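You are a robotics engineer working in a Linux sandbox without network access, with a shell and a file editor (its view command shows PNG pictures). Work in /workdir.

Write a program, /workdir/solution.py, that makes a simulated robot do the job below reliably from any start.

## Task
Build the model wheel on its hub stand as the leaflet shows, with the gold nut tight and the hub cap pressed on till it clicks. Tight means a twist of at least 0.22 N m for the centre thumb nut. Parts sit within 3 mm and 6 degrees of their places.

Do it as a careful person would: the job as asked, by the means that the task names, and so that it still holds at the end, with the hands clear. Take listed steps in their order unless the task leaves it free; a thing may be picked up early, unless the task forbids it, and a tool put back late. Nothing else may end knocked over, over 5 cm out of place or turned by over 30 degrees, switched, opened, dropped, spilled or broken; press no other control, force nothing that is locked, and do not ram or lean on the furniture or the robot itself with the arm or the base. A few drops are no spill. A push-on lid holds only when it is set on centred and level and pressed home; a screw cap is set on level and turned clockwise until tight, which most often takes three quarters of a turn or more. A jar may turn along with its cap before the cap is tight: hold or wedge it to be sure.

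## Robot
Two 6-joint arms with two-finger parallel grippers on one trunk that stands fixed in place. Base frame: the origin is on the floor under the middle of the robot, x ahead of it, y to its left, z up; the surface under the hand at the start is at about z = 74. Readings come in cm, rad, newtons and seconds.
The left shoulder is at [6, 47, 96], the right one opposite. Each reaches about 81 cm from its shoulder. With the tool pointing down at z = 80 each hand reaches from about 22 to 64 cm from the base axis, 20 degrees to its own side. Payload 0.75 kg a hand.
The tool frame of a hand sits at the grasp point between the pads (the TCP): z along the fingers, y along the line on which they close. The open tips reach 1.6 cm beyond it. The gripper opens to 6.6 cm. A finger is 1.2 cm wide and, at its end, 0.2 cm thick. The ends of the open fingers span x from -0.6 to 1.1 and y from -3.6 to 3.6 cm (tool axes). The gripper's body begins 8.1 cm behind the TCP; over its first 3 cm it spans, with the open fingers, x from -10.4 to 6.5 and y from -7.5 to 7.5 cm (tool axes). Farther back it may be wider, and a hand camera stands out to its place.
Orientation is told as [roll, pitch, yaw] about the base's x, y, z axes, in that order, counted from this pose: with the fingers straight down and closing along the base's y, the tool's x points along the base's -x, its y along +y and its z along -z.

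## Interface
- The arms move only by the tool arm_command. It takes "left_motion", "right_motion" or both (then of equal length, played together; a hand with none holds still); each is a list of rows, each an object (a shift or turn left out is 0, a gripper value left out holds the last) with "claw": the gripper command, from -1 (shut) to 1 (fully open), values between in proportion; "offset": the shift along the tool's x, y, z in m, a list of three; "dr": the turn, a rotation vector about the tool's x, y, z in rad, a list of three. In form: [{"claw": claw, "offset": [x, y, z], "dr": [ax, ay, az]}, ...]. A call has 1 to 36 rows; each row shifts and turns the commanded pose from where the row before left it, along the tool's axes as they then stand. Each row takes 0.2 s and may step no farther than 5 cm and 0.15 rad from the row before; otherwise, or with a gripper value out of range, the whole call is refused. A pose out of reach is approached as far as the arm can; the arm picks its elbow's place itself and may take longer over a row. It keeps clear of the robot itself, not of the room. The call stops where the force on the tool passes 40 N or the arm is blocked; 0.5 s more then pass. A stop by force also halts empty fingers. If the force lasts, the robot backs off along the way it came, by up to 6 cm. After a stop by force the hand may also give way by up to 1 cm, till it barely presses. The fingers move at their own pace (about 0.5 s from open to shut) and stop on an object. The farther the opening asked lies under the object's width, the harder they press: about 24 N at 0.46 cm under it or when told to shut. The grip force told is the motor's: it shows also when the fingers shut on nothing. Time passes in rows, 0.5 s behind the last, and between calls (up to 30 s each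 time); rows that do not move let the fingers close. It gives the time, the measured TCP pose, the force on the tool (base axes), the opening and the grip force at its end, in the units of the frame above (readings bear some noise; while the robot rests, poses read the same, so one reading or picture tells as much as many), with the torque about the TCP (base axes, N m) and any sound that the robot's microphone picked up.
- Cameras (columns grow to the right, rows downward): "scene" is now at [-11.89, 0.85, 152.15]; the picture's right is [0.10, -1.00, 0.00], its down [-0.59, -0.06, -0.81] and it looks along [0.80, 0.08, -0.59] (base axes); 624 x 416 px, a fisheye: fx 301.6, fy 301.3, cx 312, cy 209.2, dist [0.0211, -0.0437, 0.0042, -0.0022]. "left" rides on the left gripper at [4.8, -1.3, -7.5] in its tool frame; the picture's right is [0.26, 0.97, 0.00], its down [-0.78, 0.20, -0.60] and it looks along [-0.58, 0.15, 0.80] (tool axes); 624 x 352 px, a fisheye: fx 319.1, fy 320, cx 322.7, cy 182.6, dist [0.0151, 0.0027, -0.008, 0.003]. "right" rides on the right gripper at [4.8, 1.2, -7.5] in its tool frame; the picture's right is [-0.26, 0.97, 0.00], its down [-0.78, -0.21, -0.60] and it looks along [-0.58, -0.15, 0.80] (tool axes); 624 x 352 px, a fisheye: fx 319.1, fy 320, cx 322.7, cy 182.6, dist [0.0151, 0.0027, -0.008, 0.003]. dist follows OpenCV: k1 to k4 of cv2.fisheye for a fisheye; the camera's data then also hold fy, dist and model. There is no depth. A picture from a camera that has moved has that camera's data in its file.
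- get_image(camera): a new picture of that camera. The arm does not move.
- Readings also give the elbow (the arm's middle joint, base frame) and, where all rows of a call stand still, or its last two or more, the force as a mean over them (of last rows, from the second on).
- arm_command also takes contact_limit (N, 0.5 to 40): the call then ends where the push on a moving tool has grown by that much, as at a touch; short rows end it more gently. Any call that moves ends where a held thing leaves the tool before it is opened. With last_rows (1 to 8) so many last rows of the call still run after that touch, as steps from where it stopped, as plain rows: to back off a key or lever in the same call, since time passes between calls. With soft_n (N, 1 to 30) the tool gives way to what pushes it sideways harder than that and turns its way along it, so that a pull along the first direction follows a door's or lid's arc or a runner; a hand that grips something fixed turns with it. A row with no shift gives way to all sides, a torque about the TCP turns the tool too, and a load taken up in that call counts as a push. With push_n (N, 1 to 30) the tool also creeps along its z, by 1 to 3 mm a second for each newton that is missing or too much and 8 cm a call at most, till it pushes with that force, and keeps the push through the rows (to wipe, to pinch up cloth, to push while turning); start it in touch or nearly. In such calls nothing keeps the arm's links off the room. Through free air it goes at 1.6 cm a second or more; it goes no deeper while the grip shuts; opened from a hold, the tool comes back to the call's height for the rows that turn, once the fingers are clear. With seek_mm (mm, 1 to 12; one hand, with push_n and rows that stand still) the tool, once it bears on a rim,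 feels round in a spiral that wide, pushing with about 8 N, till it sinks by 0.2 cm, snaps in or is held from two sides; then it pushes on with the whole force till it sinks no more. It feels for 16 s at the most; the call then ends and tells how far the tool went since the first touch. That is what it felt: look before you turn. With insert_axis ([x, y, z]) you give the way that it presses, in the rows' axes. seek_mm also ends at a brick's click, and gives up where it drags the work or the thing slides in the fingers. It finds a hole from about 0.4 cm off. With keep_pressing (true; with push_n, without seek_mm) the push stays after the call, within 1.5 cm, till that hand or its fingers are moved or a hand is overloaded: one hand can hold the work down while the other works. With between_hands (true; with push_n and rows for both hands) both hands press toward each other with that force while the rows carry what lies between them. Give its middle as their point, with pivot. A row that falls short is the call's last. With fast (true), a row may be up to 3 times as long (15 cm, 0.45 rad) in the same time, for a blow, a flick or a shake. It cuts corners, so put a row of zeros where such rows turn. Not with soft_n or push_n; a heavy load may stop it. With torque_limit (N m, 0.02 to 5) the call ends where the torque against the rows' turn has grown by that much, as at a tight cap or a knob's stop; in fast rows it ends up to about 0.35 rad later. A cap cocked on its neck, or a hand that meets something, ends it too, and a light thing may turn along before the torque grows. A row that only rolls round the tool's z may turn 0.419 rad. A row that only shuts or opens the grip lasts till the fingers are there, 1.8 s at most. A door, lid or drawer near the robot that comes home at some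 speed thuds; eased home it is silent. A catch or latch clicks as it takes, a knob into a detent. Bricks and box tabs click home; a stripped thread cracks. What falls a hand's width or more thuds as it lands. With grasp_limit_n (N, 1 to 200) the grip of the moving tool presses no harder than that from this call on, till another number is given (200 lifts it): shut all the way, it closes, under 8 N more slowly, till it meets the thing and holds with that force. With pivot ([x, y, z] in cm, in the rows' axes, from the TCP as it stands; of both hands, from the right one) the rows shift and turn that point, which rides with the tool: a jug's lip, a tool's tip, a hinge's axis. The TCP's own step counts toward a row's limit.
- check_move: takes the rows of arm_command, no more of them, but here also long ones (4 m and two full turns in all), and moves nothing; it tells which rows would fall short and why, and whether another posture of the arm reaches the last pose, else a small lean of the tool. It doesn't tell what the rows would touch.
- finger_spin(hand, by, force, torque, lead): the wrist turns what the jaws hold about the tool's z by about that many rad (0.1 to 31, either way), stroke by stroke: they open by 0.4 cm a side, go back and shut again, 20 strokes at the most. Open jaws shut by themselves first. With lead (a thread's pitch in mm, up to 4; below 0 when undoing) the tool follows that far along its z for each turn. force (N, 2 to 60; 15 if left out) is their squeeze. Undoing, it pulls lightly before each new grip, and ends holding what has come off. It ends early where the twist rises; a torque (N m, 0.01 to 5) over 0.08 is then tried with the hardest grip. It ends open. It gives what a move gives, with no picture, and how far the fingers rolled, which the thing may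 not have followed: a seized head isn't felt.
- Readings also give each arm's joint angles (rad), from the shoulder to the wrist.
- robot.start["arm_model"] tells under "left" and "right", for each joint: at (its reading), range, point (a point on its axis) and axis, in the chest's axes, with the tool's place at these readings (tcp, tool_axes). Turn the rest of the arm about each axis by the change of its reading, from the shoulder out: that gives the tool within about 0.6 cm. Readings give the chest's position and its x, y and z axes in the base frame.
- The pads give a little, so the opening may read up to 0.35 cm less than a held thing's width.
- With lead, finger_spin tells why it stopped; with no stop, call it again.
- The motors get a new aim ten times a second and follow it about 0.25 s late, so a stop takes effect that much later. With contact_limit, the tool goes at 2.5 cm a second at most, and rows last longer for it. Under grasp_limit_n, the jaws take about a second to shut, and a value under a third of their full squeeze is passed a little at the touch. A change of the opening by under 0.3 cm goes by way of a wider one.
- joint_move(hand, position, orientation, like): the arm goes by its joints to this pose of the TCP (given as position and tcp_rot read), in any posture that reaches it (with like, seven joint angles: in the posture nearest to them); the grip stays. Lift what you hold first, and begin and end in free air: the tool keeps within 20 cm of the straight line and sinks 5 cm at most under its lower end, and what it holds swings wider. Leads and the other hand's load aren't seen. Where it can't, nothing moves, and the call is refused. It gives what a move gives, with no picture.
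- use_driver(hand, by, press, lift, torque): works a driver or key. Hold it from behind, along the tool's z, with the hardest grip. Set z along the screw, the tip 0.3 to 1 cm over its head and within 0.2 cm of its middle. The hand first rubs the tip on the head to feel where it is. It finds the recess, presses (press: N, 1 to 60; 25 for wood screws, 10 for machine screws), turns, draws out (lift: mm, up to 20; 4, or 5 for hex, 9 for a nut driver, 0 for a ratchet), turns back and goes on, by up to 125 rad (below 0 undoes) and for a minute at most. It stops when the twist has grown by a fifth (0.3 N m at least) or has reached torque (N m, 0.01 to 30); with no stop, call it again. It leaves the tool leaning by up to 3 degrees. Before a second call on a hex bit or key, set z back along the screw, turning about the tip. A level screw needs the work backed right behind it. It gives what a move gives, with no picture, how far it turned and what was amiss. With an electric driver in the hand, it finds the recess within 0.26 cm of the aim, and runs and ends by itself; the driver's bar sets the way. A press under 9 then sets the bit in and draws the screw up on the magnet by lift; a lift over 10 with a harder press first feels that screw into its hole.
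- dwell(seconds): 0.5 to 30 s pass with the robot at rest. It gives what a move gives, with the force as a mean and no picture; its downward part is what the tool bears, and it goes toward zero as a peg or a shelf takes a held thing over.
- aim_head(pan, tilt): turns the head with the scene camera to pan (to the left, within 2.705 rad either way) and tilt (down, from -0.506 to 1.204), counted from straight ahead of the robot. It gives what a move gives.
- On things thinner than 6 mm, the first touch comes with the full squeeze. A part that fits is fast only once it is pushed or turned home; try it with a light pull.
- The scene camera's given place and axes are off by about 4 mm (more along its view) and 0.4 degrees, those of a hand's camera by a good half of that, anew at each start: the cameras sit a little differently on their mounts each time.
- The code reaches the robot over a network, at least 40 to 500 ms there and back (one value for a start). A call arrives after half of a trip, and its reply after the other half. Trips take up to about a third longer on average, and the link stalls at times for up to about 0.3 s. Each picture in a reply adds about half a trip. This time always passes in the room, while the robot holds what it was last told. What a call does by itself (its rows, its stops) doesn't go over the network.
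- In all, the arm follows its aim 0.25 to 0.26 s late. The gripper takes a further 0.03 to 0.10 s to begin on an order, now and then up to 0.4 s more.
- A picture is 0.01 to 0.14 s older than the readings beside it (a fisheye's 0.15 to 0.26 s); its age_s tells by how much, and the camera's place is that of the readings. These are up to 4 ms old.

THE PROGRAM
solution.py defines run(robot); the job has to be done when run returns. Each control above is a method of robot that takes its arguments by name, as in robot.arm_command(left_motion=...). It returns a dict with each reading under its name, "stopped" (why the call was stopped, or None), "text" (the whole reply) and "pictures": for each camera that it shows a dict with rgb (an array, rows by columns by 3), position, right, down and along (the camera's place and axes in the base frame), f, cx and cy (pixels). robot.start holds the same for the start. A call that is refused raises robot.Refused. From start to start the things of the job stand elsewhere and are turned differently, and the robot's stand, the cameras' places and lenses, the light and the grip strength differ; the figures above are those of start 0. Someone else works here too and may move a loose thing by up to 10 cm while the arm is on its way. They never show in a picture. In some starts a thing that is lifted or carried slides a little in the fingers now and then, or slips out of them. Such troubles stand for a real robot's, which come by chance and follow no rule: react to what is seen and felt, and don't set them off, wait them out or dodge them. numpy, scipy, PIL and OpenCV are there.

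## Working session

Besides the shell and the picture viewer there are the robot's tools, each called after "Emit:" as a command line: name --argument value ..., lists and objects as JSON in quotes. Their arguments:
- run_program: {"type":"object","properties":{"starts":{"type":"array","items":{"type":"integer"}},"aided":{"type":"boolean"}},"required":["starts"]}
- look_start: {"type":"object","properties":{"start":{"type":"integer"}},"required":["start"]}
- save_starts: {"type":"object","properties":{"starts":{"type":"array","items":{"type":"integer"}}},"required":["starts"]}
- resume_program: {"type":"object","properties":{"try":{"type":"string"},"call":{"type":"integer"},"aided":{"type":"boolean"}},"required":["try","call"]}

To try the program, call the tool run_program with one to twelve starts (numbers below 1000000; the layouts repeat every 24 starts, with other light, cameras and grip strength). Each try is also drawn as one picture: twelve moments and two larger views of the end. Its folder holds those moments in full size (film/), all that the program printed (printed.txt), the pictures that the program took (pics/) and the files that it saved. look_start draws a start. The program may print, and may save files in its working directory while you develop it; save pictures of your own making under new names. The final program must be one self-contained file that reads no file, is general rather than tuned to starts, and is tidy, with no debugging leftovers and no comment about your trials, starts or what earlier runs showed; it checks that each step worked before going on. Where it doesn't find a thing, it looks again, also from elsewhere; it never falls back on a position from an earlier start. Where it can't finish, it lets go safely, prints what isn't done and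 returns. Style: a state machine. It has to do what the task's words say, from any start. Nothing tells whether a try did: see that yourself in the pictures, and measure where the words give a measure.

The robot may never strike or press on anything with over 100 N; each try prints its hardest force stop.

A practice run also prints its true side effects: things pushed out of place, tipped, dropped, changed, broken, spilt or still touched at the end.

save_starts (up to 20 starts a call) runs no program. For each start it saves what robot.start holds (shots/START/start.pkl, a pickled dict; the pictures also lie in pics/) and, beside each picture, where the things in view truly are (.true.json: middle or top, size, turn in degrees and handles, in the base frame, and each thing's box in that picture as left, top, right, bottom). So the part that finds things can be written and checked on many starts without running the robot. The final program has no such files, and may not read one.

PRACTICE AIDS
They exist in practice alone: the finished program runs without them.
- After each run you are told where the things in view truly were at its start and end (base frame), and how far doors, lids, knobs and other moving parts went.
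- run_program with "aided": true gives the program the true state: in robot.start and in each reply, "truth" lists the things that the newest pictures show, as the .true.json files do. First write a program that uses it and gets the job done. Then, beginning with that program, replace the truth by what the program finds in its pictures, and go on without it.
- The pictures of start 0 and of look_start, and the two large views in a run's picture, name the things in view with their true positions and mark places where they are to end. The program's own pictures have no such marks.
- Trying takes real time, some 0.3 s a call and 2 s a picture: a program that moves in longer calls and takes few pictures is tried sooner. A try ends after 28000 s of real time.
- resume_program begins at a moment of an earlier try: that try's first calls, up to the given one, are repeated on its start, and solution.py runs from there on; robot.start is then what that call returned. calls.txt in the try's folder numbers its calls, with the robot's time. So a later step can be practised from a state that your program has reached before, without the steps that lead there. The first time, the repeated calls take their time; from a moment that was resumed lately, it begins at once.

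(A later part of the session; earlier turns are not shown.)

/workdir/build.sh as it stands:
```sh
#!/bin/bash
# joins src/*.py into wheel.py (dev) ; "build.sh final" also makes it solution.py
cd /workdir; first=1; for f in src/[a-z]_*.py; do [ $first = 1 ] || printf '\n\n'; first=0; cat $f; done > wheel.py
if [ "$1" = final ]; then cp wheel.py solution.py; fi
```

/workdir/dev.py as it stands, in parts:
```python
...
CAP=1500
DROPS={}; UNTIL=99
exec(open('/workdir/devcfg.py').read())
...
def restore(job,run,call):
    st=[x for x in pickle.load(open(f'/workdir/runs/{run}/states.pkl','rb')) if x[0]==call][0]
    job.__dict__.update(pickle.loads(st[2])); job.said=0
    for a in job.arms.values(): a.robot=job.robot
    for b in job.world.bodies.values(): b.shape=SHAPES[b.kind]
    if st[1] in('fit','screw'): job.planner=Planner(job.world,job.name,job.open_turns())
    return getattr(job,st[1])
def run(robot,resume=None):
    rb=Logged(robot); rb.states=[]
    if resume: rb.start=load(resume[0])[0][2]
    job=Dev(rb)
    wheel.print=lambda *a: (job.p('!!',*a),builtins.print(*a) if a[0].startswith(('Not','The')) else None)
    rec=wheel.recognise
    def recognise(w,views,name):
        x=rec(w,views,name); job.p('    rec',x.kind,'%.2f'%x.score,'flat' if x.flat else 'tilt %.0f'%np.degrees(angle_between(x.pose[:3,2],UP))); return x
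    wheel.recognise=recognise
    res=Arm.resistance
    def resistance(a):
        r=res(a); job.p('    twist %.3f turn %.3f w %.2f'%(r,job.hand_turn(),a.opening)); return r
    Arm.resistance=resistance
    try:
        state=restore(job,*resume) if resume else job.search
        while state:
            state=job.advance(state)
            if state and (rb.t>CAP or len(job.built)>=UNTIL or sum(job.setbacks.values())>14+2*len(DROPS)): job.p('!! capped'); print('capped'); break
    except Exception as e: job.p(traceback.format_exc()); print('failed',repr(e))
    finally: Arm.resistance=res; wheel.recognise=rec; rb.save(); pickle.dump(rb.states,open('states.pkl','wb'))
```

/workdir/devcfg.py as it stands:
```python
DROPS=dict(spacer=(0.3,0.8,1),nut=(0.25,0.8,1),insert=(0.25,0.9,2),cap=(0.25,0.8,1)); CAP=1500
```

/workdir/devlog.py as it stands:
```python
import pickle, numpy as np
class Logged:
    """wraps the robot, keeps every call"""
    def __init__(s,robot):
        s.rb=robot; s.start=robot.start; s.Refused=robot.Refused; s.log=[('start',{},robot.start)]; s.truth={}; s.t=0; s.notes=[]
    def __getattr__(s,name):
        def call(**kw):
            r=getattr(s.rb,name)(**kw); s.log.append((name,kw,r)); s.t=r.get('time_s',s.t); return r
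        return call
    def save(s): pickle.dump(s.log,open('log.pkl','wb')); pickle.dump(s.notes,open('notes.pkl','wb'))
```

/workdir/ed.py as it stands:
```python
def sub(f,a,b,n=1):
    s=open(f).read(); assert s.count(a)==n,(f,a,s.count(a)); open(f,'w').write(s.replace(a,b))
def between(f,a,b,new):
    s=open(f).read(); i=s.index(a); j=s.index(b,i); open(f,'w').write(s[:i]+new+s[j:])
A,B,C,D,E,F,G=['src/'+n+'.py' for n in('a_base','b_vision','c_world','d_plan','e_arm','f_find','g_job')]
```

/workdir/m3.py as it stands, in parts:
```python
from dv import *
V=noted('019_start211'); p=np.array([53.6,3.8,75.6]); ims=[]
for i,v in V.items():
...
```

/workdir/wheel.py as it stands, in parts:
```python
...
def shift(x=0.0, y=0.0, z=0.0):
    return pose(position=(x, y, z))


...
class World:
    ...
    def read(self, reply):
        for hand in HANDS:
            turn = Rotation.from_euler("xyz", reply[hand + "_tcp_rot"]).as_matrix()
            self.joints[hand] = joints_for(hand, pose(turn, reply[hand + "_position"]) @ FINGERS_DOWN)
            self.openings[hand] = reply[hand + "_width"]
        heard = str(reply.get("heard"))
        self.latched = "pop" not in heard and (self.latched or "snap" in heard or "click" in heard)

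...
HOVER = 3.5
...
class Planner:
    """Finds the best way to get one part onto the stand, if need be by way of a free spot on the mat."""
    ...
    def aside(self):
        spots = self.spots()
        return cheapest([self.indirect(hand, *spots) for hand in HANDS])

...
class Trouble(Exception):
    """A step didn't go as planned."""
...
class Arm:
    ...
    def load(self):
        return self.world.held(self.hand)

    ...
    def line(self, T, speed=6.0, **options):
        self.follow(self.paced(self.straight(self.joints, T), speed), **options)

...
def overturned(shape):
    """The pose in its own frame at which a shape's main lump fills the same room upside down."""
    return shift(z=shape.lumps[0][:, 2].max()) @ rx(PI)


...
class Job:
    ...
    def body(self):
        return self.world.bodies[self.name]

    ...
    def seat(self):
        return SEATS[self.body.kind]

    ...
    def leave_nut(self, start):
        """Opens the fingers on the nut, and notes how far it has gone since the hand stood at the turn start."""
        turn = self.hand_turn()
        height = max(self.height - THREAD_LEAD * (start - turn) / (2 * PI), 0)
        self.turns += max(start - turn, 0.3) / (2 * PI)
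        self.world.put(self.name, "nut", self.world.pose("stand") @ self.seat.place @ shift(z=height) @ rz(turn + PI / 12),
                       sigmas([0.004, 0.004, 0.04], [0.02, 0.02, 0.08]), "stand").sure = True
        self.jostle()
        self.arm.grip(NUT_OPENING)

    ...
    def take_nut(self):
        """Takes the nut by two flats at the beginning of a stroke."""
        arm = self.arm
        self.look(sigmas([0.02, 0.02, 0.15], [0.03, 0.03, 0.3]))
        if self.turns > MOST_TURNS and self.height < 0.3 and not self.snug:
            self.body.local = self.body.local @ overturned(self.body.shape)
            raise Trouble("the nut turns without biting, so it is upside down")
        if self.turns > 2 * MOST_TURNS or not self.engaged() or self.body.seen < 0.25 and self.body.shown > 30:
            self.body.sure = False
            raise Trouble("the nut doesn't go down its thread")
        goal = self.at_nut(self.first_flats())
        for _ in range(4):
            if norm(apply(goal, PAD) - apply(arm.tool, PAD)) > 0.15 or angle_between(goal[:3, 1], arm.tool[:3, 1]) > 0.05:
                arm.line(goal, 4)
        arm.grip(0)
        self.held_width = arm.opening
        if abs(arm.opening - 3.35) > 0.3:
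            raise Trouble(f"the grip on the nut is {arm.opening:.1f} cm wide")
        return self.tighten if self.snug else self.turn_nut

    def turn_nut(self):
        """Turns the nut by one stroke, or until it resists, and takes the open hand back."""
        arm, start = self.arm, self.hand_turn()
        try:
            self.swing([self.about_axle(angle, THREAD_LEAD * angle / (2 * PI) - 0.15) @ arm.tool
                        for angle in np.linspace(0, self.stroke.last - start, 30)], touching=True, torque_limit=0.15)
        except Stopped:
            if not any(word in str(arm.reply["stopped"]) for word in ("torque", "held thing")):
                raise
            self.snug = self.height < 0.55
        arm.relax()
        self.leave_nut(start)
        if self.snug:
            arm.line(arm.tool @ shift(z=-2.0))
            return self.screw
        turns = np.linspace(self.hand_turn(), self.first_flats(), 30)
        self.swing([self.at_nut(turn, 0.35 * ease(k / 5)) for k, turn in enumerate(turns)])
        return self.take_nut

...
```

```bash
cd /workdir && python - <<'E'
from ed import *
sub(G,"max(start - turn, 0.3)","max(start - turn, 0.8)")
import pickle
for r in ('019_start208','019_start211','019_start212'):
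    print([(x[0],x[1]) for x in pickle.load(open(f'runs/{r}/states.pkl','rb')) if 140<x[0]<215])
s=open('dev.py').read()
if 'PATCH' not in s:
    s=s.replace("        state=restore(job,*resume) if resume else job.search\n","        state=restore(job,*resume) if resume else job.search\n        job.__dict__.update(PATCH)\n").replace("DROPS={}; UNTIL=99","DROPS={}; UNTIL=99; PATCH={}")
    open('dev.py','w').write(s)
E
./build.sh; sed -n 196,201p runs/019_start208/calls.txt | cut -c1-150
echo "PATCH=dict(turns=8.3); UNTIL=6; CAP=1500" > devcfg.py
cat > solution.py <<'E'
import sys; sys.path.insert(0,'/workdir')
import dev
def run(robot): dev.run(robot,('019_start208',198))
E
```

```text
[(148, 'fit'), (164, 'prepare'), (173, 'search'), (178, 'prepare'), (187, 'fit'), (198, 'screw')]
[(156, 'prepare'), (164, 'search'), (171, 'search'), (178, 'search'), (180, 'search'), (182, 'search'), (188, 'search'), (190, 'search'), (192, 'search'), (198, 'search'), (204, 'search'), (211, 'search')]
[(150, 'prepare'), (159, 'search'), (168, 'search'), (175, 'search'), (181, 'search'), (187, 'search'), (189, 'search'), (191, 'search'), (197, 'search'), (203, 'search'), (205, 'search'), (212, 'search')]
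196 352.6 s arm_command
197 353.6 s arm_command
198 355.4 s arm_command
199 357.8 s arm_command
200 357.9 s get_image
201 360.7 s arm_command
```

Emit:
resume_program --try "019_start208" --call 198 --aided true

```text
start 208: the program ran to its end; ended at 718 s after 185 calls; force stops 0; side effects: none; picture: runs/020_start208/film.png
truly, at the start (base frame, cm): brake disc middle [56.0, 28.7, 76.0], turned 50.0 degrees; brake caliper middle [38.9, -14.6, 76.4], turned 82.0 degrees; wheel rim middle [50.0, -20.0, 77.0], turned -90.0 degrees; model tyre middle [36.4, 38.3, 76.9], turned -180.0 degrees; spacer collar middle [52.0, 14.0, 75.6], turned 147.0 degrees; spoke insert middle [37.8, -41.7, 75.6], turned -95.0 degrees; spoke insert middle [46.8, -33.4, 76.2], turned 2.0 degrees; spoke insert middle [26.0, -26.7, 75.0], turned 15.0 degrees; spoke insert middle [29.1, -35.1, 76.2], turned -82.0 degrees; spoke insert middle [55.7, -33.0, 76.2], turned 9.0 degrees; centre thumb nut middle [60.2, -2.2, 75.3], turned -78.0 degrees; hub cap middle [61.8, 5.4, 74.8], turned 91.0 degrees; hub stand middle [41.5, 0.5, 79.4], turned -90.0 degrees; wheel board middle [43.5, 0.5, 74.6], turned -90.0 degrees
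truly, at the end (base frame, cm): brake disc middle [41.5, 0.5, 78.2], turned 20.0 degrees; brake caliper middle [37.6, -2.4, 77.6], turned -144.0 degrees; wheel rim middle [41.6, 0.5, 78.8], turned -90.0 degrees; model tyre middle [41.6, 0.6, 79.1], turned 165.0 degrees; spacer collar middle [37.2, -15.6, 75.6], turned 99.0 degrees; spoke insert middle [37.8, -41.7, 75.6], turned -95.0 degrees; spoke insert middle [46.8, -33.4, 76.2], turned 2.0 degrees; spoke insert middle [26.0, -26.7, 75.0], turned 15.0 degrees; spoke insert middle [29.1, -35.1, 76.2], turned -82.0 degrees; spoke insert middle [55.7, -33.0, 76.2], turned 9.0 degrees; centre thumb nut middle [41.6, 0.5, 81.0], turned 135.0 degrees; hub cap middle [61.8, 5.4, 74.8], turned 91.0 degrees
Not done: nut, insert, insert, insert, insert, insert, cap
```

```bash
cd /workdir && cut -c1-200 runs/020_start208/dev.txt | grep -v "^   #" | head -90
```

```text
1 359 screw nut 15 right pitch 8 9.82..7.67 cpu 0.1
2 359     look nut [42.07 -0.04 82.1 ] seen 0.54 shown 146 tilt 0/180 err [ 0.57 -0.54  0.2 ] dyaw -0 off [ 0.05 -0.04  0.16] 0 w 4.69 wheel 0.58/884
7 368 take_nut nut 15 w 3.30 h 0.16 turn 9.41 cpu 0.8
11 379 turn_nut nut 15 w 4.69 h 0.10 turn 9.78 cpu 0.2
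12 379     look nut [42.15 -0.01 81.92] seen 0.61 shown 155 tilt 0/180 err [ 0.55 -0.51  0.02] dyaw -1 off [-0.    0.01 -0.03] 0 w 4.69 wheel 0.53/910
12 379 !! take_nut: the nut turns without biting, so it is upside down
12 379 take_nut nut 15 w 4.69 h 1.24 turn 9.78 cpu 0.8
13 382 recover nut 15  cpu 0.0
13 382 prepare nut 15 right cost 12.5 final 0 open 5.2 skew [0. 0.] tilt 60 pitch 120 cpu 6.5
15 395     look nut [42.15 -0.01 81.94] seen 0.49 shown 144 tilt 180/180 err [ 0.55 -0.51  0.04] dyaw -1 off [0.01 0.01 1.26] 180 w 6.60 wheel 0.62/1165
19 401 pick nut 15 w 3.46 cpu 0.6
20 409 !! carry: the nut has left the fingers
20 409 carry nut 15  cpu 0.1
21 410 !! recover: the right arm stopped: stopped in row 1 (right hand): the held thing left the tool; the commanded pose is now the measured one
21 410 recover nut 15  cpu 0.0
22 411 recover nut 15  cpu 0.0
25 418     new nut [30.94 -5.12 76.77] seen 0.00 shown 0 tilt 38/180 err [ 0.14 -0.32  0.97] dyaw 4
25 418 search nut 15  cpu 0.2
27 422     look nut [30.92 -5.13 76.77] seen 0.11 shown 103 tilt 38/180 err [ 0.12 -0.33  0.97] dyaw 4
27 422     rec nut 0.88 flat
27 422 inspect nut 16 nut [31.38 -5.2  75.84] seen 0.74 shown 116 tilt 0/180 err [ 0.58 -0.4   0.04] dyaw -7 cpu 0.5
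27 422 prepare nut 16 right cost 0.1 final 1 open 5.2 skew [0. 0.] tilt 15 pitch 15 cpu 1.8
29 426     look nut [31.37 -5.2  75.86] seen 0.84 shown 164 tilt 0/180 err [ 0.57 -0.4   0.06] dyaw -5
33 432 pick nut 16 w 3.30 cpu 0.3
35 436     look nut [41.91  0.06 85.34] seen 0.69 shown 142 tilt 0/180 err [ 0.51 -0.54  0.14] dyaw -1 off [-0.04 -0.19  3.39] 0 w 3.30 wheel 0.54/584
35 436 carry nut 16  cpu 0.8
37 438     look nut [42.21  0.08 85.29] seen 0.67 shown 143 tilt 1/180 err [ 0.51 -0.52  0.09] dyaw -1 off [-0.05  0.13  3.35] 1 w 3.30 wheel 0.52/571
42 445     look nut [42.01 -0.06 82.8 ] seen 0.65 shown 125 tilt 0/180 err [ 0.51 -0.46  0.1 ] dyaw -0 off [ 0.08 -0.07  0.86] 0 w 3.30 wheel 0.45/622
42 445 fit nut 16  cpu 1.5
45 451 release nut 16  cpu 0.0
47 459 screw nut 16 left pitch 8 7.93..5.88 cpu 0.1
48 459     look nut [42.1   0.01 82.64] seen 0.11 shown 152 tilt 0/180 err [ 0.6  -0.49  1.64] dyaw -1 off [ 0.   -0.    0.69] 0 w 4.69 wheel 0.48/901
48 459 !! take_nut: the nut doesn't go down its thread
48 459 take_nut nut 16 w 4.69 h 0.69 turn 7.86 cpu 0.8
49 462 recover nut 16  cpu 0.0
51 464     look nut [42.12  0.03 82.64] seen 0.12 shown 108 tilt 0/180 err [ 0.62 -0.47  1.64] dyaw -1 off [-0.   -0.    0.69] 0 w 6.57 wheel 0.58/1258
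51 464     rec nut 0.54 tilt 4
53 468     look nut [42.11  0.04 82.64] seen 0.13 shown 106 tilt 0/180 err [ 0.61 -0.46  1.64] dyaw -1 off [ 0.   -0.    0.69] 0 w 6.57 wheel 0.61/1221
53 468     rec nut 0.53 tilt 1
55 474     look nut [42.18  0.07 81.37] seen 0.86 shown 64 tilt 5/180 err [ 0.68 -0.43  0.37] dyaw -1 off [-0.08  0.11 -0.58] 5 w 6.57 wheel 0.60/1282
55 474     rec nut 0.75 tilt 1
55 474 inspect nut 16 nut [42.13  0.05 81.17] seen 0.86 shown 65 tilt 3/180 err [ 0.63 -0.45  0.17] dyaw -0 cpu 3.1
55 474 prepare nut 16 right cost 0.0 final 1 open 5.2 skew [0. 0.] tilt 17 pitch 15 cpu 2.6
58 486     look nut [42.1   0.05 81.06] seen 0.84 shown 93 tilt 1/180 err [ 0.6  -0.45  0.06] dyaw -0 off [-0.02  0.01 -0.89] 1 w 6.60 wheel 0.56/903
63 494 pick nut 16 w 3.27 cpu 0.3
65 496     look nut [42.2   0.19 85.72] seen 0.70 shown 149 tilt 0/180 err [ 0.5  -0.51  0.02] dyaw -1 off [-0.15  0.11  3.76] 0 w 3.27 wheel 0.58/517
65 496 carry nut 16  cpu 0.5
67 498     look nut [41.98 -0.11 84.87] seen 0.56 shown 151 tilt 1/179 err [ 0.48 -0.51  0.07] dyaw -1 off [ 0.16 -0.11  2.92] 1 w 3.27 wheel 0.51/575
74 509     look nut [42.07  0.07 83.28] seen 0.64 shown 146 tilt 0/180 err [ 0.47 -0.53  0.08] dyaw -1 off [-0.03 -0.02  1.32] 0 w 3.27 wheel 0.49/603
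74 509 fit nut 16  cpu 2.2
77 514 release nut 16  cpu 0.0
78 516 screw nut 16 right pitch 8 3.28..1.43 cpu 0.1
79 516     look nut [42.13  0.01 83.17] seen 0.08 shown 164 tilt 0/180 err [ 0.53 -0.49  2.17] dyaw -1 off [-0.    0.    1.22] 0 w 4.69 wheel 0.49/859
79 516 !! take_nut: the nut doesn't go down its thread
79 516 take_nut nut 16 w 4.69 h 1.22 turn 3.13 cpu 0.8
80 520 recover nut 16  cpu 0.0
82 522     look nut [42.12  0.03 83.18] seen 0.09 shown 112 tilt 0/180 err [ 0.52 -0.47  2.18] dyaw -1 off [-0.    0.    1.22] 0 w 6.57 wheel 0.64/1134
82 522     rec nut 0.00 tilt 0
84 525     look nut [42.12  0.05 83.18] seen 0.14 shown 116 tilt 0/180 err [ 0.52 -0.45  2.18] dyaw -1 off [0.   0.   1.22] 0 w 6.57 wheel 0.58/1154
84 525     rec nut 0.00 tilt 0
84 525 !! inspect: no nut at the place where it was believed to be
84 525 inspect nut 16  cpu 1.9
87 532 search nut 16  cpu 0.3
89 535     look 
89 535 search nut 16  cpu 0.4
91 538     look 
91 538     new nut [39.85 -0.39 82.98] seen 0.00 shown 0 tilt 0/180 err [-1.75 -0.89  1.98] dyaw -5
91 538 search nut 16  cpu 0.3
93 541     look nut [39.85 -0.39 82.98] seen 0.07 shown 122 tilt 0/180 err [-1.75 -0.89  1.98] dyaw -5
93 541     rec nut 0.07 flat
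95 544     look nut [39.86 -0.38 82.98] seen 0.06 shown 107 tilt 0/180 err [-1.74 -0.88  1.98] dyaw -5
95 544     rec nut 0.00 tilt 0
95 544 !! inspect: no nut at the place where it was believed to be
95 544 inspect nut 17  cpu 1.9
97 548     look 
97 548 search nut 17  cpu 0.3
99 551     look 
99 551 search nut 17  cpu 0.4
101 553     look 
101 553 search nut 17  cpu 0.3
103 556     look 
103 556 search nut 17  cpu 0.2
106 562     look 
106 562     new nut [46.78 -8.7  75.84] seen 0.00 shown 0 tilt 0/180 err [ 5.18 -9.2  -5.16] dyaw -5
106 562 search nut 17  cpu 0.2
109 569     look nut [46.78 -8.7  75.84] seen 0.00 shown 103 tilt 0/180 err [ 5.18 -9.2  -5.16] dyaw -5
109 569     rec nut 0.00 tilt 0
111 573     look nut [46.77 -8.7  75.84] seen 0.01 shown 117 tilt 0/180 err [ 5.17 -9.2  -5.16] dyaw -5
111 573     rec nut 0.00 tilt 0
111 573 !! inspect: no nut at the place where it was believed to be
```

```bash
cd /workdir && python - <<'E'
from ed import *
sub(G,"""            self.body.local = self.body.local @ overturned(self.body.shape)
            raise Trouble("the nut turns without biting, so it is upside down")
""","""            return self.take_off
""")
sub(G,'''    def turn_nut(self):''','''    def take_off(self):
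        """A nut that turns without biting is upside down: plans its way to the mat, where it can be turned over."""
        self.arm.line(self.arm.tool @ shift(z=-HOVER))
        self.planner, flip = Planner(self.world, self.name, self.seat.turns), overturned(self.body.shape)
        plan = self.planner.aside()
        if not np.isfinite(plan.cost):
            raise Trouble("no way to take the nut off")
        self.plan = plan._replace(grasp=flip @ plan.grasp, target=plan.target @ flip)
        self.body.local = self.body.local @ flip
        return self.pick

    def turn_nut(self):''')
E
./build.sh
```

```text
(no output)
```

Emit:
resume_program --try "019_start208" --call 198 --aided true

```text
start 208: the program ran to its end; ended at 838 s after 249 calls; force stops 0; side effects: none; picture: runs/021_start208/film.png
truly, at the start (base frame, cm): brake disc middle [56.0, 28.7, 76.0], turned 50.0 degrees; brake caliper middle [38.9, -14.6, 76.4], turned 82.0 degrees; wheel rim middle [50.0, -20.0, 77.0], turned -90.0 degrees; model tyre middle [36.4, 38.3, 76.9], turned -180.0 degrees; spacer collar middle [52.0, 14.0, 75.6], turned 147.0 degrees; spoke insert middle [37.8, -41.7, 75.6], turned -95.0 degrees; spoke insert middle [46.8, -33.4, 76.2], turned 2.0 degrees; spoke insert middle [26.0, -26.7, 75.0], turned 15.0 degrees; spoke insert middle [29.1, -35.1, 76.2], turned -82.0 degrees; spoke insert middle [55.7, -33.0, 76.2], turned 9.0 degrees; centre thumb nut middle [60.2, -2.2, 75.3], turned -78.0 degrees; hub cap middle [61.8, 5.4, 74.8], turned 91.0 degrees; hub stand middle [41.5, 0.5, 79.4], turned -90.0 degrees; wheel board middle [43.5, 0.5, 74.6], turned -90.0 degrees
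truly, at the end (base frame, cm): brake disc middle [41.5, 0.3, 78.2], turned 19.0 degrees; brake caliper middle [37.6, -2.5, 77.6], turned -144.0 degrees; wheel rim middle [41.6, 0.4, 78.8], turned -91.0 degrees; model tyre middle [41.6, 0.4, 79.1], turned 164.0 degrees; spacer collar middle [41.6, 0.3, 80.8], turned -174.0 degrees; spoke insert middle [37.8, -41.8, 75.6], turned -94.0 degrees; spoke insert middle [46.8, -33.4, 76.2], turned 2.0 degrees; spoke insert middle [26.0, -26.7, 75.0], turned 15.0 degrees; spoke insert middle [29.1, -35.1, 76.2], turned -82.0 degrees; spoke insert middle [55.7, -33.0, 76.2], turned 9.0 degrees; centre thumb nut middle [41.5, 0.4, 81.9], turned 13.0 degrees; hub stand middle [41.5, 0.4, 79.4], turned -90.0 degrees; wheel board middle [43.5, 0.5, 74.6], turned -90.0 degrees; wheel leaflet middle [80.4, -1.7, 87.3], turned -102.0 degrees
capped
```

```bash
cd /workdir && cut -c1-200 runs/021_start208/dev.txt | grep -v "^   #" | head -70
```

```text
1 359 screw nut 15 right pitch 8 9.82..7.67 cpu 0.1
2 359     look nut [42.07 -0.03 82.09] seen 0.52 shown 146 tilt 0/180 err [ 0.57 -0.53  0.19] dyaw 0 off [ 0.03 -0.04  0.15] 0 w 4.69 wheel 0.57/881
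5 365 take_nut nut 15 w 3.30 h 0.15 turn 9.42 cpu 0.8
9 376 turn_nut nut 15 w 4.69 h 0.09 turn 9.78 cpu 0.2
10 376     look nut [42.16 -0.01 81.95] seen 0.62 shown 154 tilt 0/180 err [ 0.56 -0.51  0.05] dyaw -1 off [-0.01  0.02  0.  ] 0 w 4.69 wheel 0.53/911
10 376 take_nut nut 15 w 4.69 h 0.00 turn 9.78 cpu 0.8
11 379 take_off nut 15  cpu 3.1
13 385     look nut [42.22  0.04 81.83] seen 0.77 shown 139 tilt 179/180 err [ 0.62 -0.46 -0.07] dyaw -1 off [-0.02  0.12  1.16] 179 w 6.60 wheel 0.61/942
18 393 pick nut 15 w 3.30 cpu 0.5
20 396     look nut [30.79 -8.56 77.77] seen 0.63 shown 151 tilt 178/178 err [ 0.49 -0.46  0.07] dyaw -1
20 396 carry nut 15  cpu 1.0
25 405 set_down nut 15  cpu 0.0
27 406     look nut [31.02 -8.54 75.97] seen 0.83 shown 122 tilt 180/180 err [ 0.42 -0.44  0.17] dyaw -0
27 406     rec nut 0.95 flat
27 406 inspect nut 15 nut [31.07 -8.51 75.84] seen 0.81 shown 120 tilt 180/180 err [ 0.47 -0.41  0.04] dyaw 1 cpu 0.3
27 406 prepare nut 15 right cost 17.5 final 0 open 5.2 skew [0. 0.] tilt 23 pitch 158 cpu 2.8
29 414     look nut [31.05 -8.5  75.86] seen 0.80 shown 142 tilt 180/180 err [ 0.45 -0.4   0.06] dyaw 0
33 420 pick nut 15 w 3.30 cpu 0.3
35 428     look nut [ 36.64 -16.05  78.78] seen 0.63 shown 124 tilt 105/105 err [ 0.64 -0.45  0.08] dyaw 12
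35 428 carry nut 15  cpu 1.0
40 437 set_down nut 15  cpu 0.0
42 440     look nut [ 37.06 -16.02  76.68] seen 0.58 shown 108 tilt 92/90 err [ 0.46 -0.42 -0.32] dyaw -0
42 440     rec nut 0.68 tilt 90
44 443     look nut [ 37.11 -16.04  76.79] seen 0.56 shown 45 tilt 92/90 err [ 0.51 -0.44 -0.21] dyaw -1
44 443     rec nut 0.63 tilt 90
46 446     look nut [ 37.12 -16.06  76.87] seen 0.79 shown 104 tilt 91/90 err [ 0.52 -0.46 -0.13] dyaw -1
46 446     rec nut 0.70 tilt 91
46 446 inspect nut 15 nut [ 37.03 -16.06  77.03] seen 0.80 shown 105 tilt 91/90 err [ 0.43 -0.46  0.03] dyaw -1 cpu 1.6
46 446 prepare nut 15 right cost 0.8 final 1 open 5.2 skew [0. 0.] tilt 53 pitch 37 cpu 0.9
48 452     look nut [ 37.1  -16.06  76.89] seen 0.68 shown 157 tilt 90/90 err [ 0.5  -0.46 -0.11] dyaw -1
52 458 pick nut 15 w 3.30 cpu 0.5
54 465     look nut [42.12  0.21 85.35] seen 0.60 shown 128 tilt 3/2 err [ 0.52 -0.49  0.05] dyaw -1 off [-0.18  0.05  3.41] 3 w 3.30 wheel 0.60/714
54 465 carry nut 15  cpu 1.0
56 467     look nut [42.18 -0.01 84.87] seen 0.62 shown 124 tilt 0/1 err [ 0.58 -0.41  0.07] dyaw -0 off [0.05 0.08 2.92] 0 w 3.30 wheel 0.59/694
63 477     look nut [42.11  0.07 82.86] seen 0.76 shown 104 tilt 3/0 err [ 0.61 -0.43 -0.14] dyaw -0 off [-0.01  0.03  0.91] 3 w 3.30 wheel 0.63/677
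63 477 fit nut 15  cpu 1.1
66 482 release nut 15  cpu 0.0
68 492 screw nut 15 left pitch 8 7.98..5.88 cpu 0.1
69 492     look nut [42.17  0.04 82.93] seen 0.46 shown 170 tilt 1/0 err [ 0.67 -0.46 -0.07] dyaw -1 off [-0.01  0.05  0.98] 1 w 4.69 wheel 0.55/926
74 500 take_nut nut 15 w 3.30 h 0.98 turn 7.58 cpu 0.4
78 511 turn_nut nut 15 w 4.69 h 0.93 turn 7.46 cpu 0.1
79 511     look nut [42.11  0.04 82.92] seen 0.49 shown 167 tilt 0/0 err [ 0.61 -0.46  0.02] dyaw -2 off [-0.    0.01  0.97] 0 w 4.69 wheel 0.55/932
81 514 take_nut nut 15 w 3.30 h 0.97 turn 7.46 cpu 0.4
85 524 turn_nut nut 15 w 4.69 h 0.92 turn 7.47 cpu 0.1
86 524     look nut [42.11  0.03 82.89] seen 0.58 shown 172 tilt 0/0 err [ 0.61 -0.47 -0.01] dyaw -0 off [-0.    0.01  0.95] 0 w 4.69 wheel 0.57/919
88 528 take_nut nut 15 w 3.30 h 0.95 turn 7.47 cpu 0.4
92 539 turn_nut nut 15 w 4.69 h 0.90 turn 7.97 cpu 0.1
93 539     look nut [42.1  -0.02 82.88] seen 0.62 shown 174 tilt 0/0 err [ 0.6  -0.52 -0.02] dyaw -0 off [0.   0.   0.93] 0 w 4.69 wheel 0.57/897
95 543 take_nut nut 15 w 3.30 h 0.93 turn 7.96 cpu 0.4
99 556 turn_nut nut 15 w 4.69 h 0.86 turn 7.96 cpu 0.1
100 556     look nut [42.11 -0.03 82.82] seen 0.60 shown 158 tilt 0/0 err [ 0.61 -0.43  0.02] dyaw -0 off [0.01 0.   0.87] 0 w 4.69 wheel 0.56/874
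102 559 take_nut nut 15 w 3.30 h 0.87 turn 7.97 cpu 0.4
106 571 turn_nut nut 15 w 4.69 h 0.80 turn 7.46 cpu 0.1
107 571     look nut [42.07  0.01 82.78] seen 0.62 shown 157 tilt 0/0 err [ 0.57 -0.49  0.08] dyaw 0 off [ 0.   -0.01  0.83] 0 w 4.69 wheel 0.57/918
110 575 take_nut nut 15 w 3.30 h 0.83 turn 7.47 cpu 0.4
114 584 turn_nut nut 15 w 4.69 h 0.78 turn 7.45 cpu 0.1
115 584     look nut [42.06 -0.02 82.73] seen 0.65 shown 158 tilt 0/0 err [ 0.56 -0.52  0.03] dyaw 0 off [ 0.01 -0.01  0.79] 0 w 4.69 wheel 0.58/904
117 588 take_nut nut 15 w 3.30 h 0.79 turn 7.46 cpu 0.4
121 598 turn_nut nut 15 w 4.69 h 0.74 turn 7.98 cpu 0.1
122 598     look nut [42.06 -0.03 82.69] seen 0.63 shown 160 tilt 0/0 err [ 0.56 -0.53 -0.01] dyaw -0 off [ 0.   -0.01  0.75] 0 w 4.69 wheel 0.56/878
124 602 take_nut nut 15 w 3.30 h 0.75 turn 7.97 cpu 0.4
128 613 turn_nut nut 15 w 4.69 h 0.68 turn 7.96 cpu 0.1
129 613     look nut [42.07 -0.03 82.63] seen 0.62 shown 160 tilt 0/0 err [ 0.57 -0.43  0.03] dyaw -1 off [-0.   -0.    0.68] 0 w 4.69 wheel 0.57/894
133 619 take_nut nut 15 w 3.30 h 0.68 turn 7.96 cpu 0.4
137 631 turn_nut nut 15 w 4.69 h 0.62 turn 7.97 cpu 0.1
138 631     look nut [42.06 -0.05 82.58] seen 0.64 shown 157 tilt 0/0 err [ 0.56 -0.45  0.08] dyaw -0 off [ 0.01 -0.    0.63] 0 w 4.69 wheel 0.56/887
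140 634 take_nut nut 15 w 3.30 h 0.63 turn 7.97 cpu 0.4
144 646 turn_nut nut 15 w 4.69 h 0.56 turn 7.97 cpu 0.1
145 646     look nut [42.07 -0.04 82.5 ] seen 0.63 shown 153 tilt 0/0 err [ 0.57 -0.44 -0.  ] dyaw -0 off [ 0.   -0.01  0.55] 0 w 4.69 wheel 0.56/876
150 654 take_nut nut 15 w 3.30 h 0.55 turn 7.45 cpu 0.4
```

```bash
cd /workdir && grep "accept\|twist" runs/021_start208/dev.txt | tail -3 | cut -c1-160; echo "UNTIL=5; CAP=900" > devcfg.py
cat > solution.py <<'E'
import sys; sys.path.insert(0,'/workdir')
import dev
def run(robot): dev.run(robot,('019_start211',164))
E
grep -n "take_off\|WHEEL_SWEEP\|onward" wheel.py | cut -c1-120 | tail -12
```

```text
245 833     twist 0.345 turn 7.328 w 3.30
246 834     twist 0.489 turn 7.284 w 3.30
249 838 accept nut 15 nut [42.08 -0.13 81.97] seen 0.69 shown 132 tilt 0/0 err [ 0.58 -0.53  0.07] dyaw -1 | stand [42.1  -0.13 79.43] seen 0.30 shown 27 tilt 0
1142:        spots, onward = self.spots()
1143:        return self.setting_down(plan.hand, grasp, plan.width, spots, np.minimum(onward, 20), PI)
1313:            onward = shares if rise == 0 else ease((shares - 0.05) / 0.9)
1315:            path = start + onward * (end - start) + arch
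1733:WHEEL_SWEEP = np.array([(0, 0, 5), (8.5, 8.5, 0.5), (8.5, -8.5, 0.5)])
1734:SEARCH_ROUND = len(HEAD_AIMS) + len(SWEEP) + len(WHEEL_SWEEP)
2004:            points = np.r_[apply(world.pose("mat"), SWEEP), hub + WHEEL_SWEEP]
2212:            return self.take_off
2226:    def take_off(self):
2360:        world, arm, onward = self.world, self.arm, self.choose
2367:                self.searches, onward = 0, self.search
2380:        return onward
```

Emit:
resume_program --try "019_start211" --call 164 --aided true

```text
start 211: the program ran to its end; ended at 628 s after 205 calls; force stops 0; side effects: none; picture: runs/022_start211/film.png
truly, at the start (base frame, cm): brake disc middle [65.0, 10.0, 75.8], turned -157.0 degrees; brake caliper middle [36.1, 1.5, 76.4], turned -24.0 degrees; wheel rim middle [59.0, -26.2, 77.0], turned -104.0 degrees; model tyre middle [41.9, 32.8, 76.9], turned -61.0 degrees; spacer collar middle [61.0, 22.7, 75.6], turned -105.0 degrees; spoke insert middle [33.4, 12.1, 76.2], turned -93.0 degrees; spoke insert middle [45.9, -28.6, 76.2], turned -171.0 degrees; spoke insert middle [50.0, -48.1, 75.0], turned 126.0 degrees; spoke insert middle [42.0, -44.0, 76.2], turned -9.0 degrees; spoke insert middle [30.9, -41.5, 75.6], turned 149.0 degrees; centre thumb nut middle [64.7, -6.8, 75.5], turned 169.0 degrees; hub cap middle [40.5, 6.4, 76.0], turned -174.0 degrees; hub stand middle [46.5, -4.5, 79.4], turned -90.0 degrees; wheel board middle [48.5, -4.5, 74.6], turned -90.0 degrees
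truly, at the end (base frame, cm): brake disc middle [46.6, -4.5, 78.2], turned -142.0 degrees; brake caliper middle [42.5, -7.4, 77.6], turned -142.0 degrees; wheel rim middle [46.5, -4.5, 78.8], turned -88.0 degrees; model tyre middle [46.5, -4.5, 79.1], turned -16.0 degrees; spacer collar middle [46.6, -4.4, 80.8], turned 41.0 degrees; spoke insert middle [33.4, 12.1, 76.2], turned -93.0 degrees; spoke insert middle [45.9, -28.6, 76.2], turned -171.0 degrees; spoke insert middle [50.0, -48.1, 75.0], turned 126.0 degrees; spoke insert middle [42.0, -44.0, 76.2], turned -9.0 degrees; spoke insert middle [30.9, -41.5, 75.6], turned 150.0 degrees; centre thumb nut middle [35.5, -15.7, 75.8], turned 59.0 degrees; hub cap middle [40.5, 6.4, 76.0], turned -174.0 degrees; hub stand middle [46.5, -4.5, 79.4], turned -90.0 degrees; wheel board middle [48.5, -4.5, 74.6], turned -90.0 degrees; wheel leaflet middle [85.7, -3.4, 87.3], turned -98.0 degrees
capped
```

```bash
cd /workdir && d=$(ls -d runs/*_start211 | tail -1); cut -c1-170 $d/dev.txt | grep -v "^   #\|   look *$" | head -60
```

```text
3 282     new spacer [ 46.19 -45.43  75.98] seen 0.00 shown 0 tilt 0/0 err [ -7.41 -49.23   0.38]
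3 282 search spacer 12  cpu 0.3
5 285     look spacer [ 46.18 -45.45  75.98] seen 0.01 shown 101 tilt 0/0 err [ -7.42 -49.25   0.38]
5 285     rec spacer 0.00 tilt 0
7 288     look spacer [ 46.16 -45.49  75.98] seen 0.02 shown 108 tilt 0/0 err [ -7.44 -49.29   0.38]
7 288     rec spacer 0.00 tilt 0
7 288 !! inspect: no spacer at the place where it was believed to be
7 288 inspect spacer 14  cpu 0.9
10 293     new spacer [ 61.98 -40.05  76.64] seen 0.00 shown 0 tilt 38/0 err [  8.38 -43.85   1.04]
10 293 search spacer 14  cpu 0.3
12 296     look spacer [ 61.97 -40.05  76.64] seen 0.04 shown 102 tilt 38/0 err [  8.37 -43.85   1.04]
12 296     rec spacer 0.00 tilt 0
14 300     look spacer [ 61.98 -40.05  76.64] seen 0.00 shown 122 tilt 38/0 err [  8.38 -43.85   1.04]
14 300     rec spacer 0.00 tilt 0
14 300 !! inspect: no spacer at the place where it was believed to be
14 300 inspect spacer 15  cpu 0.5
16 302     new spacer [ 27.9  -49.43  75.31] seen 0.00 shown 0 tilt 31/0 err [-25.7  -53.23  -0.29]
16 302 search spacer 15  cpu 0.2
18 305     look spacer [ 27.9  -49.42  75.31] seen 0.01 shown 119 tilt 31/0 err [-25.7  -53.22  -0.29]
18 305     rec spacer 0.00 tilt 56
20 308     look spacer [ 27.9  -49.42  75.31] seen 0.01 shown 126 tilt 31/0 err [-25.7  -53.22  -0.29]
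20 308     rec spacer 0.00 tilt 0
20 308 !! inspect: no spacer at the place where it was believed to be
20 308 inspect spacer 16  cpu 0.9
22 312     new spacer [ 27.24 -53.4   74.43] seen 0.00 shown 0 tilt 0/0 err [-26.36 -57.2   -1.17]
22 312 search spacer 16  cpu 0.3
24 314     look spacer [ 27.24 -53.41  74.43] seen 0.01 shown 120 tilt 0/0 err [-26.36 -57.21  -1.17]
24 314     rec spacer 0.00 tilt 0
26 318     look spacer [ 27.24 -53.41  74.43] seen 0.01 shown 124 tilt 0/0 err [-26.36 -57.21  -1.17]
26 318     rec spacer 0.00 tilt 0
26 318 !! inspect: no spacer at the place where it was believed to be
26 318 inspect spacer 17  cpu 0.9
28 321     new spacer [ 30.34 -37.14  74.43] seen 0.00 shown 0 tilt 0/0 err [-23.26 -40.94  -1.17]
28 321 search spacer 17  cpu 0.1
30 324     look spacer [ 30.34 -37.14  74.43] seen 0.00 shown 112 tilt 0/0 err [-23.26 -40.94  -1.17]
30 324     rec spacer 0.34 tilt 69
32 326     look spacer [ 30.34 -37.14  74.43] seen 0.01 shown 108 tilt 0/0 err [-23.26 -40.94  -1.17]
32 326     rec spacer -0.02 flat
34 330     look spacer [ 30.34 -37.15  74.43] seen 0.00 shown 126 tilt 0/0 err [-23.26 -40.95  -1.17]
34 330     rec spacer 0.00 tilt 0
34 330 !! inspect: no spacer at the place where it was believed to be
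34 330 inspect spacer 18  cpu 1.5
36 334     new spacer [ 59.22 -57.6   74.43] seen 0.00 shown 0 tilt 0/0 err [  5.62 -61.4   -1.17]
36 334 search spacer 18  cpu 0.2
38 336     look spacer [ 59.22 -57.6   74.43] seen 0.00 shown 123 tilt 0/0 err [  5.62 -61.4   -1.17]
38 336     rec spacer 0.00 tilt 0
40 340     look spacer [ 59.22 -57.6   74.43] seen 0.00 shown 128 tilt 0/0 err [  5.62 -61.4   -1.17]
40 340     rec spacer 0.00 tilt 0
40 340 !! inspect: no spacer at the place where it was believed to be
40 340 inspect spacer 19  cpu 0.5
42 343     new spacer [ 36.83 -47.98  74.43] seen 0.00 shown 0 tilt 0/0 err [-16.77 -51.78  -1.17]
42 343 search spacer 19  cpu 1.2
44 348     look spacer [ 36.83 -47.99  74.43] seen 0.00 shown 110 tilt 0/0 err [-16.77 -51.79  -1.17]
44 348     rec spacer 0.00 tilt 0
46 350     look spacer [ 36.83 -47.99  74.43] seen 0.01 shown 129 tilt 0/0 err [-16.77 -51.79  -1.17]
46 350     rec spacer 0.00 tilt 0
46 350 !! inspect: no spacer at the place where it was believed to be
46 350 inspect spacer 20  cpu 0.6
48 354     new spacer [ 55.93 -36.69  75.62] seen 0.00 shown 0 tilt 0/0 err [  2.33 -40.49   0.02]
48 354 search spacer 20  cpu 0.3
```

```bash
cd /workdir && : > devcfg.py && timeout 500 python dry.py 3 9 2>&1 | tail -4; ./build.sh final && cp wheel.py wheel023.py && rm -rf src_023 && cp -r src src_023 && python -m pyflakes solution.py 2>&1 | head; python -c "import solution"; grep -n "open(\|pickle\|/workdir\|truth" solution.py; awk 'length>135{print FILENAME": "FNR": "length}' solution.py
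```

```text
3 The wheel is built; the nut was tightened with 0.45 N m and the cap clicked.
   t 692 cpu 17 set-downs 1 []
9 The wheel is built; the nut was tightened with 0.45 N m and the cap clicked.
   t 749 cpu 27 set-downs 1 []
python3.13: No module named pyflakes
solution.py: 1888: 141
solution.py: 1956: 142
solution.py: 2094: 140
```

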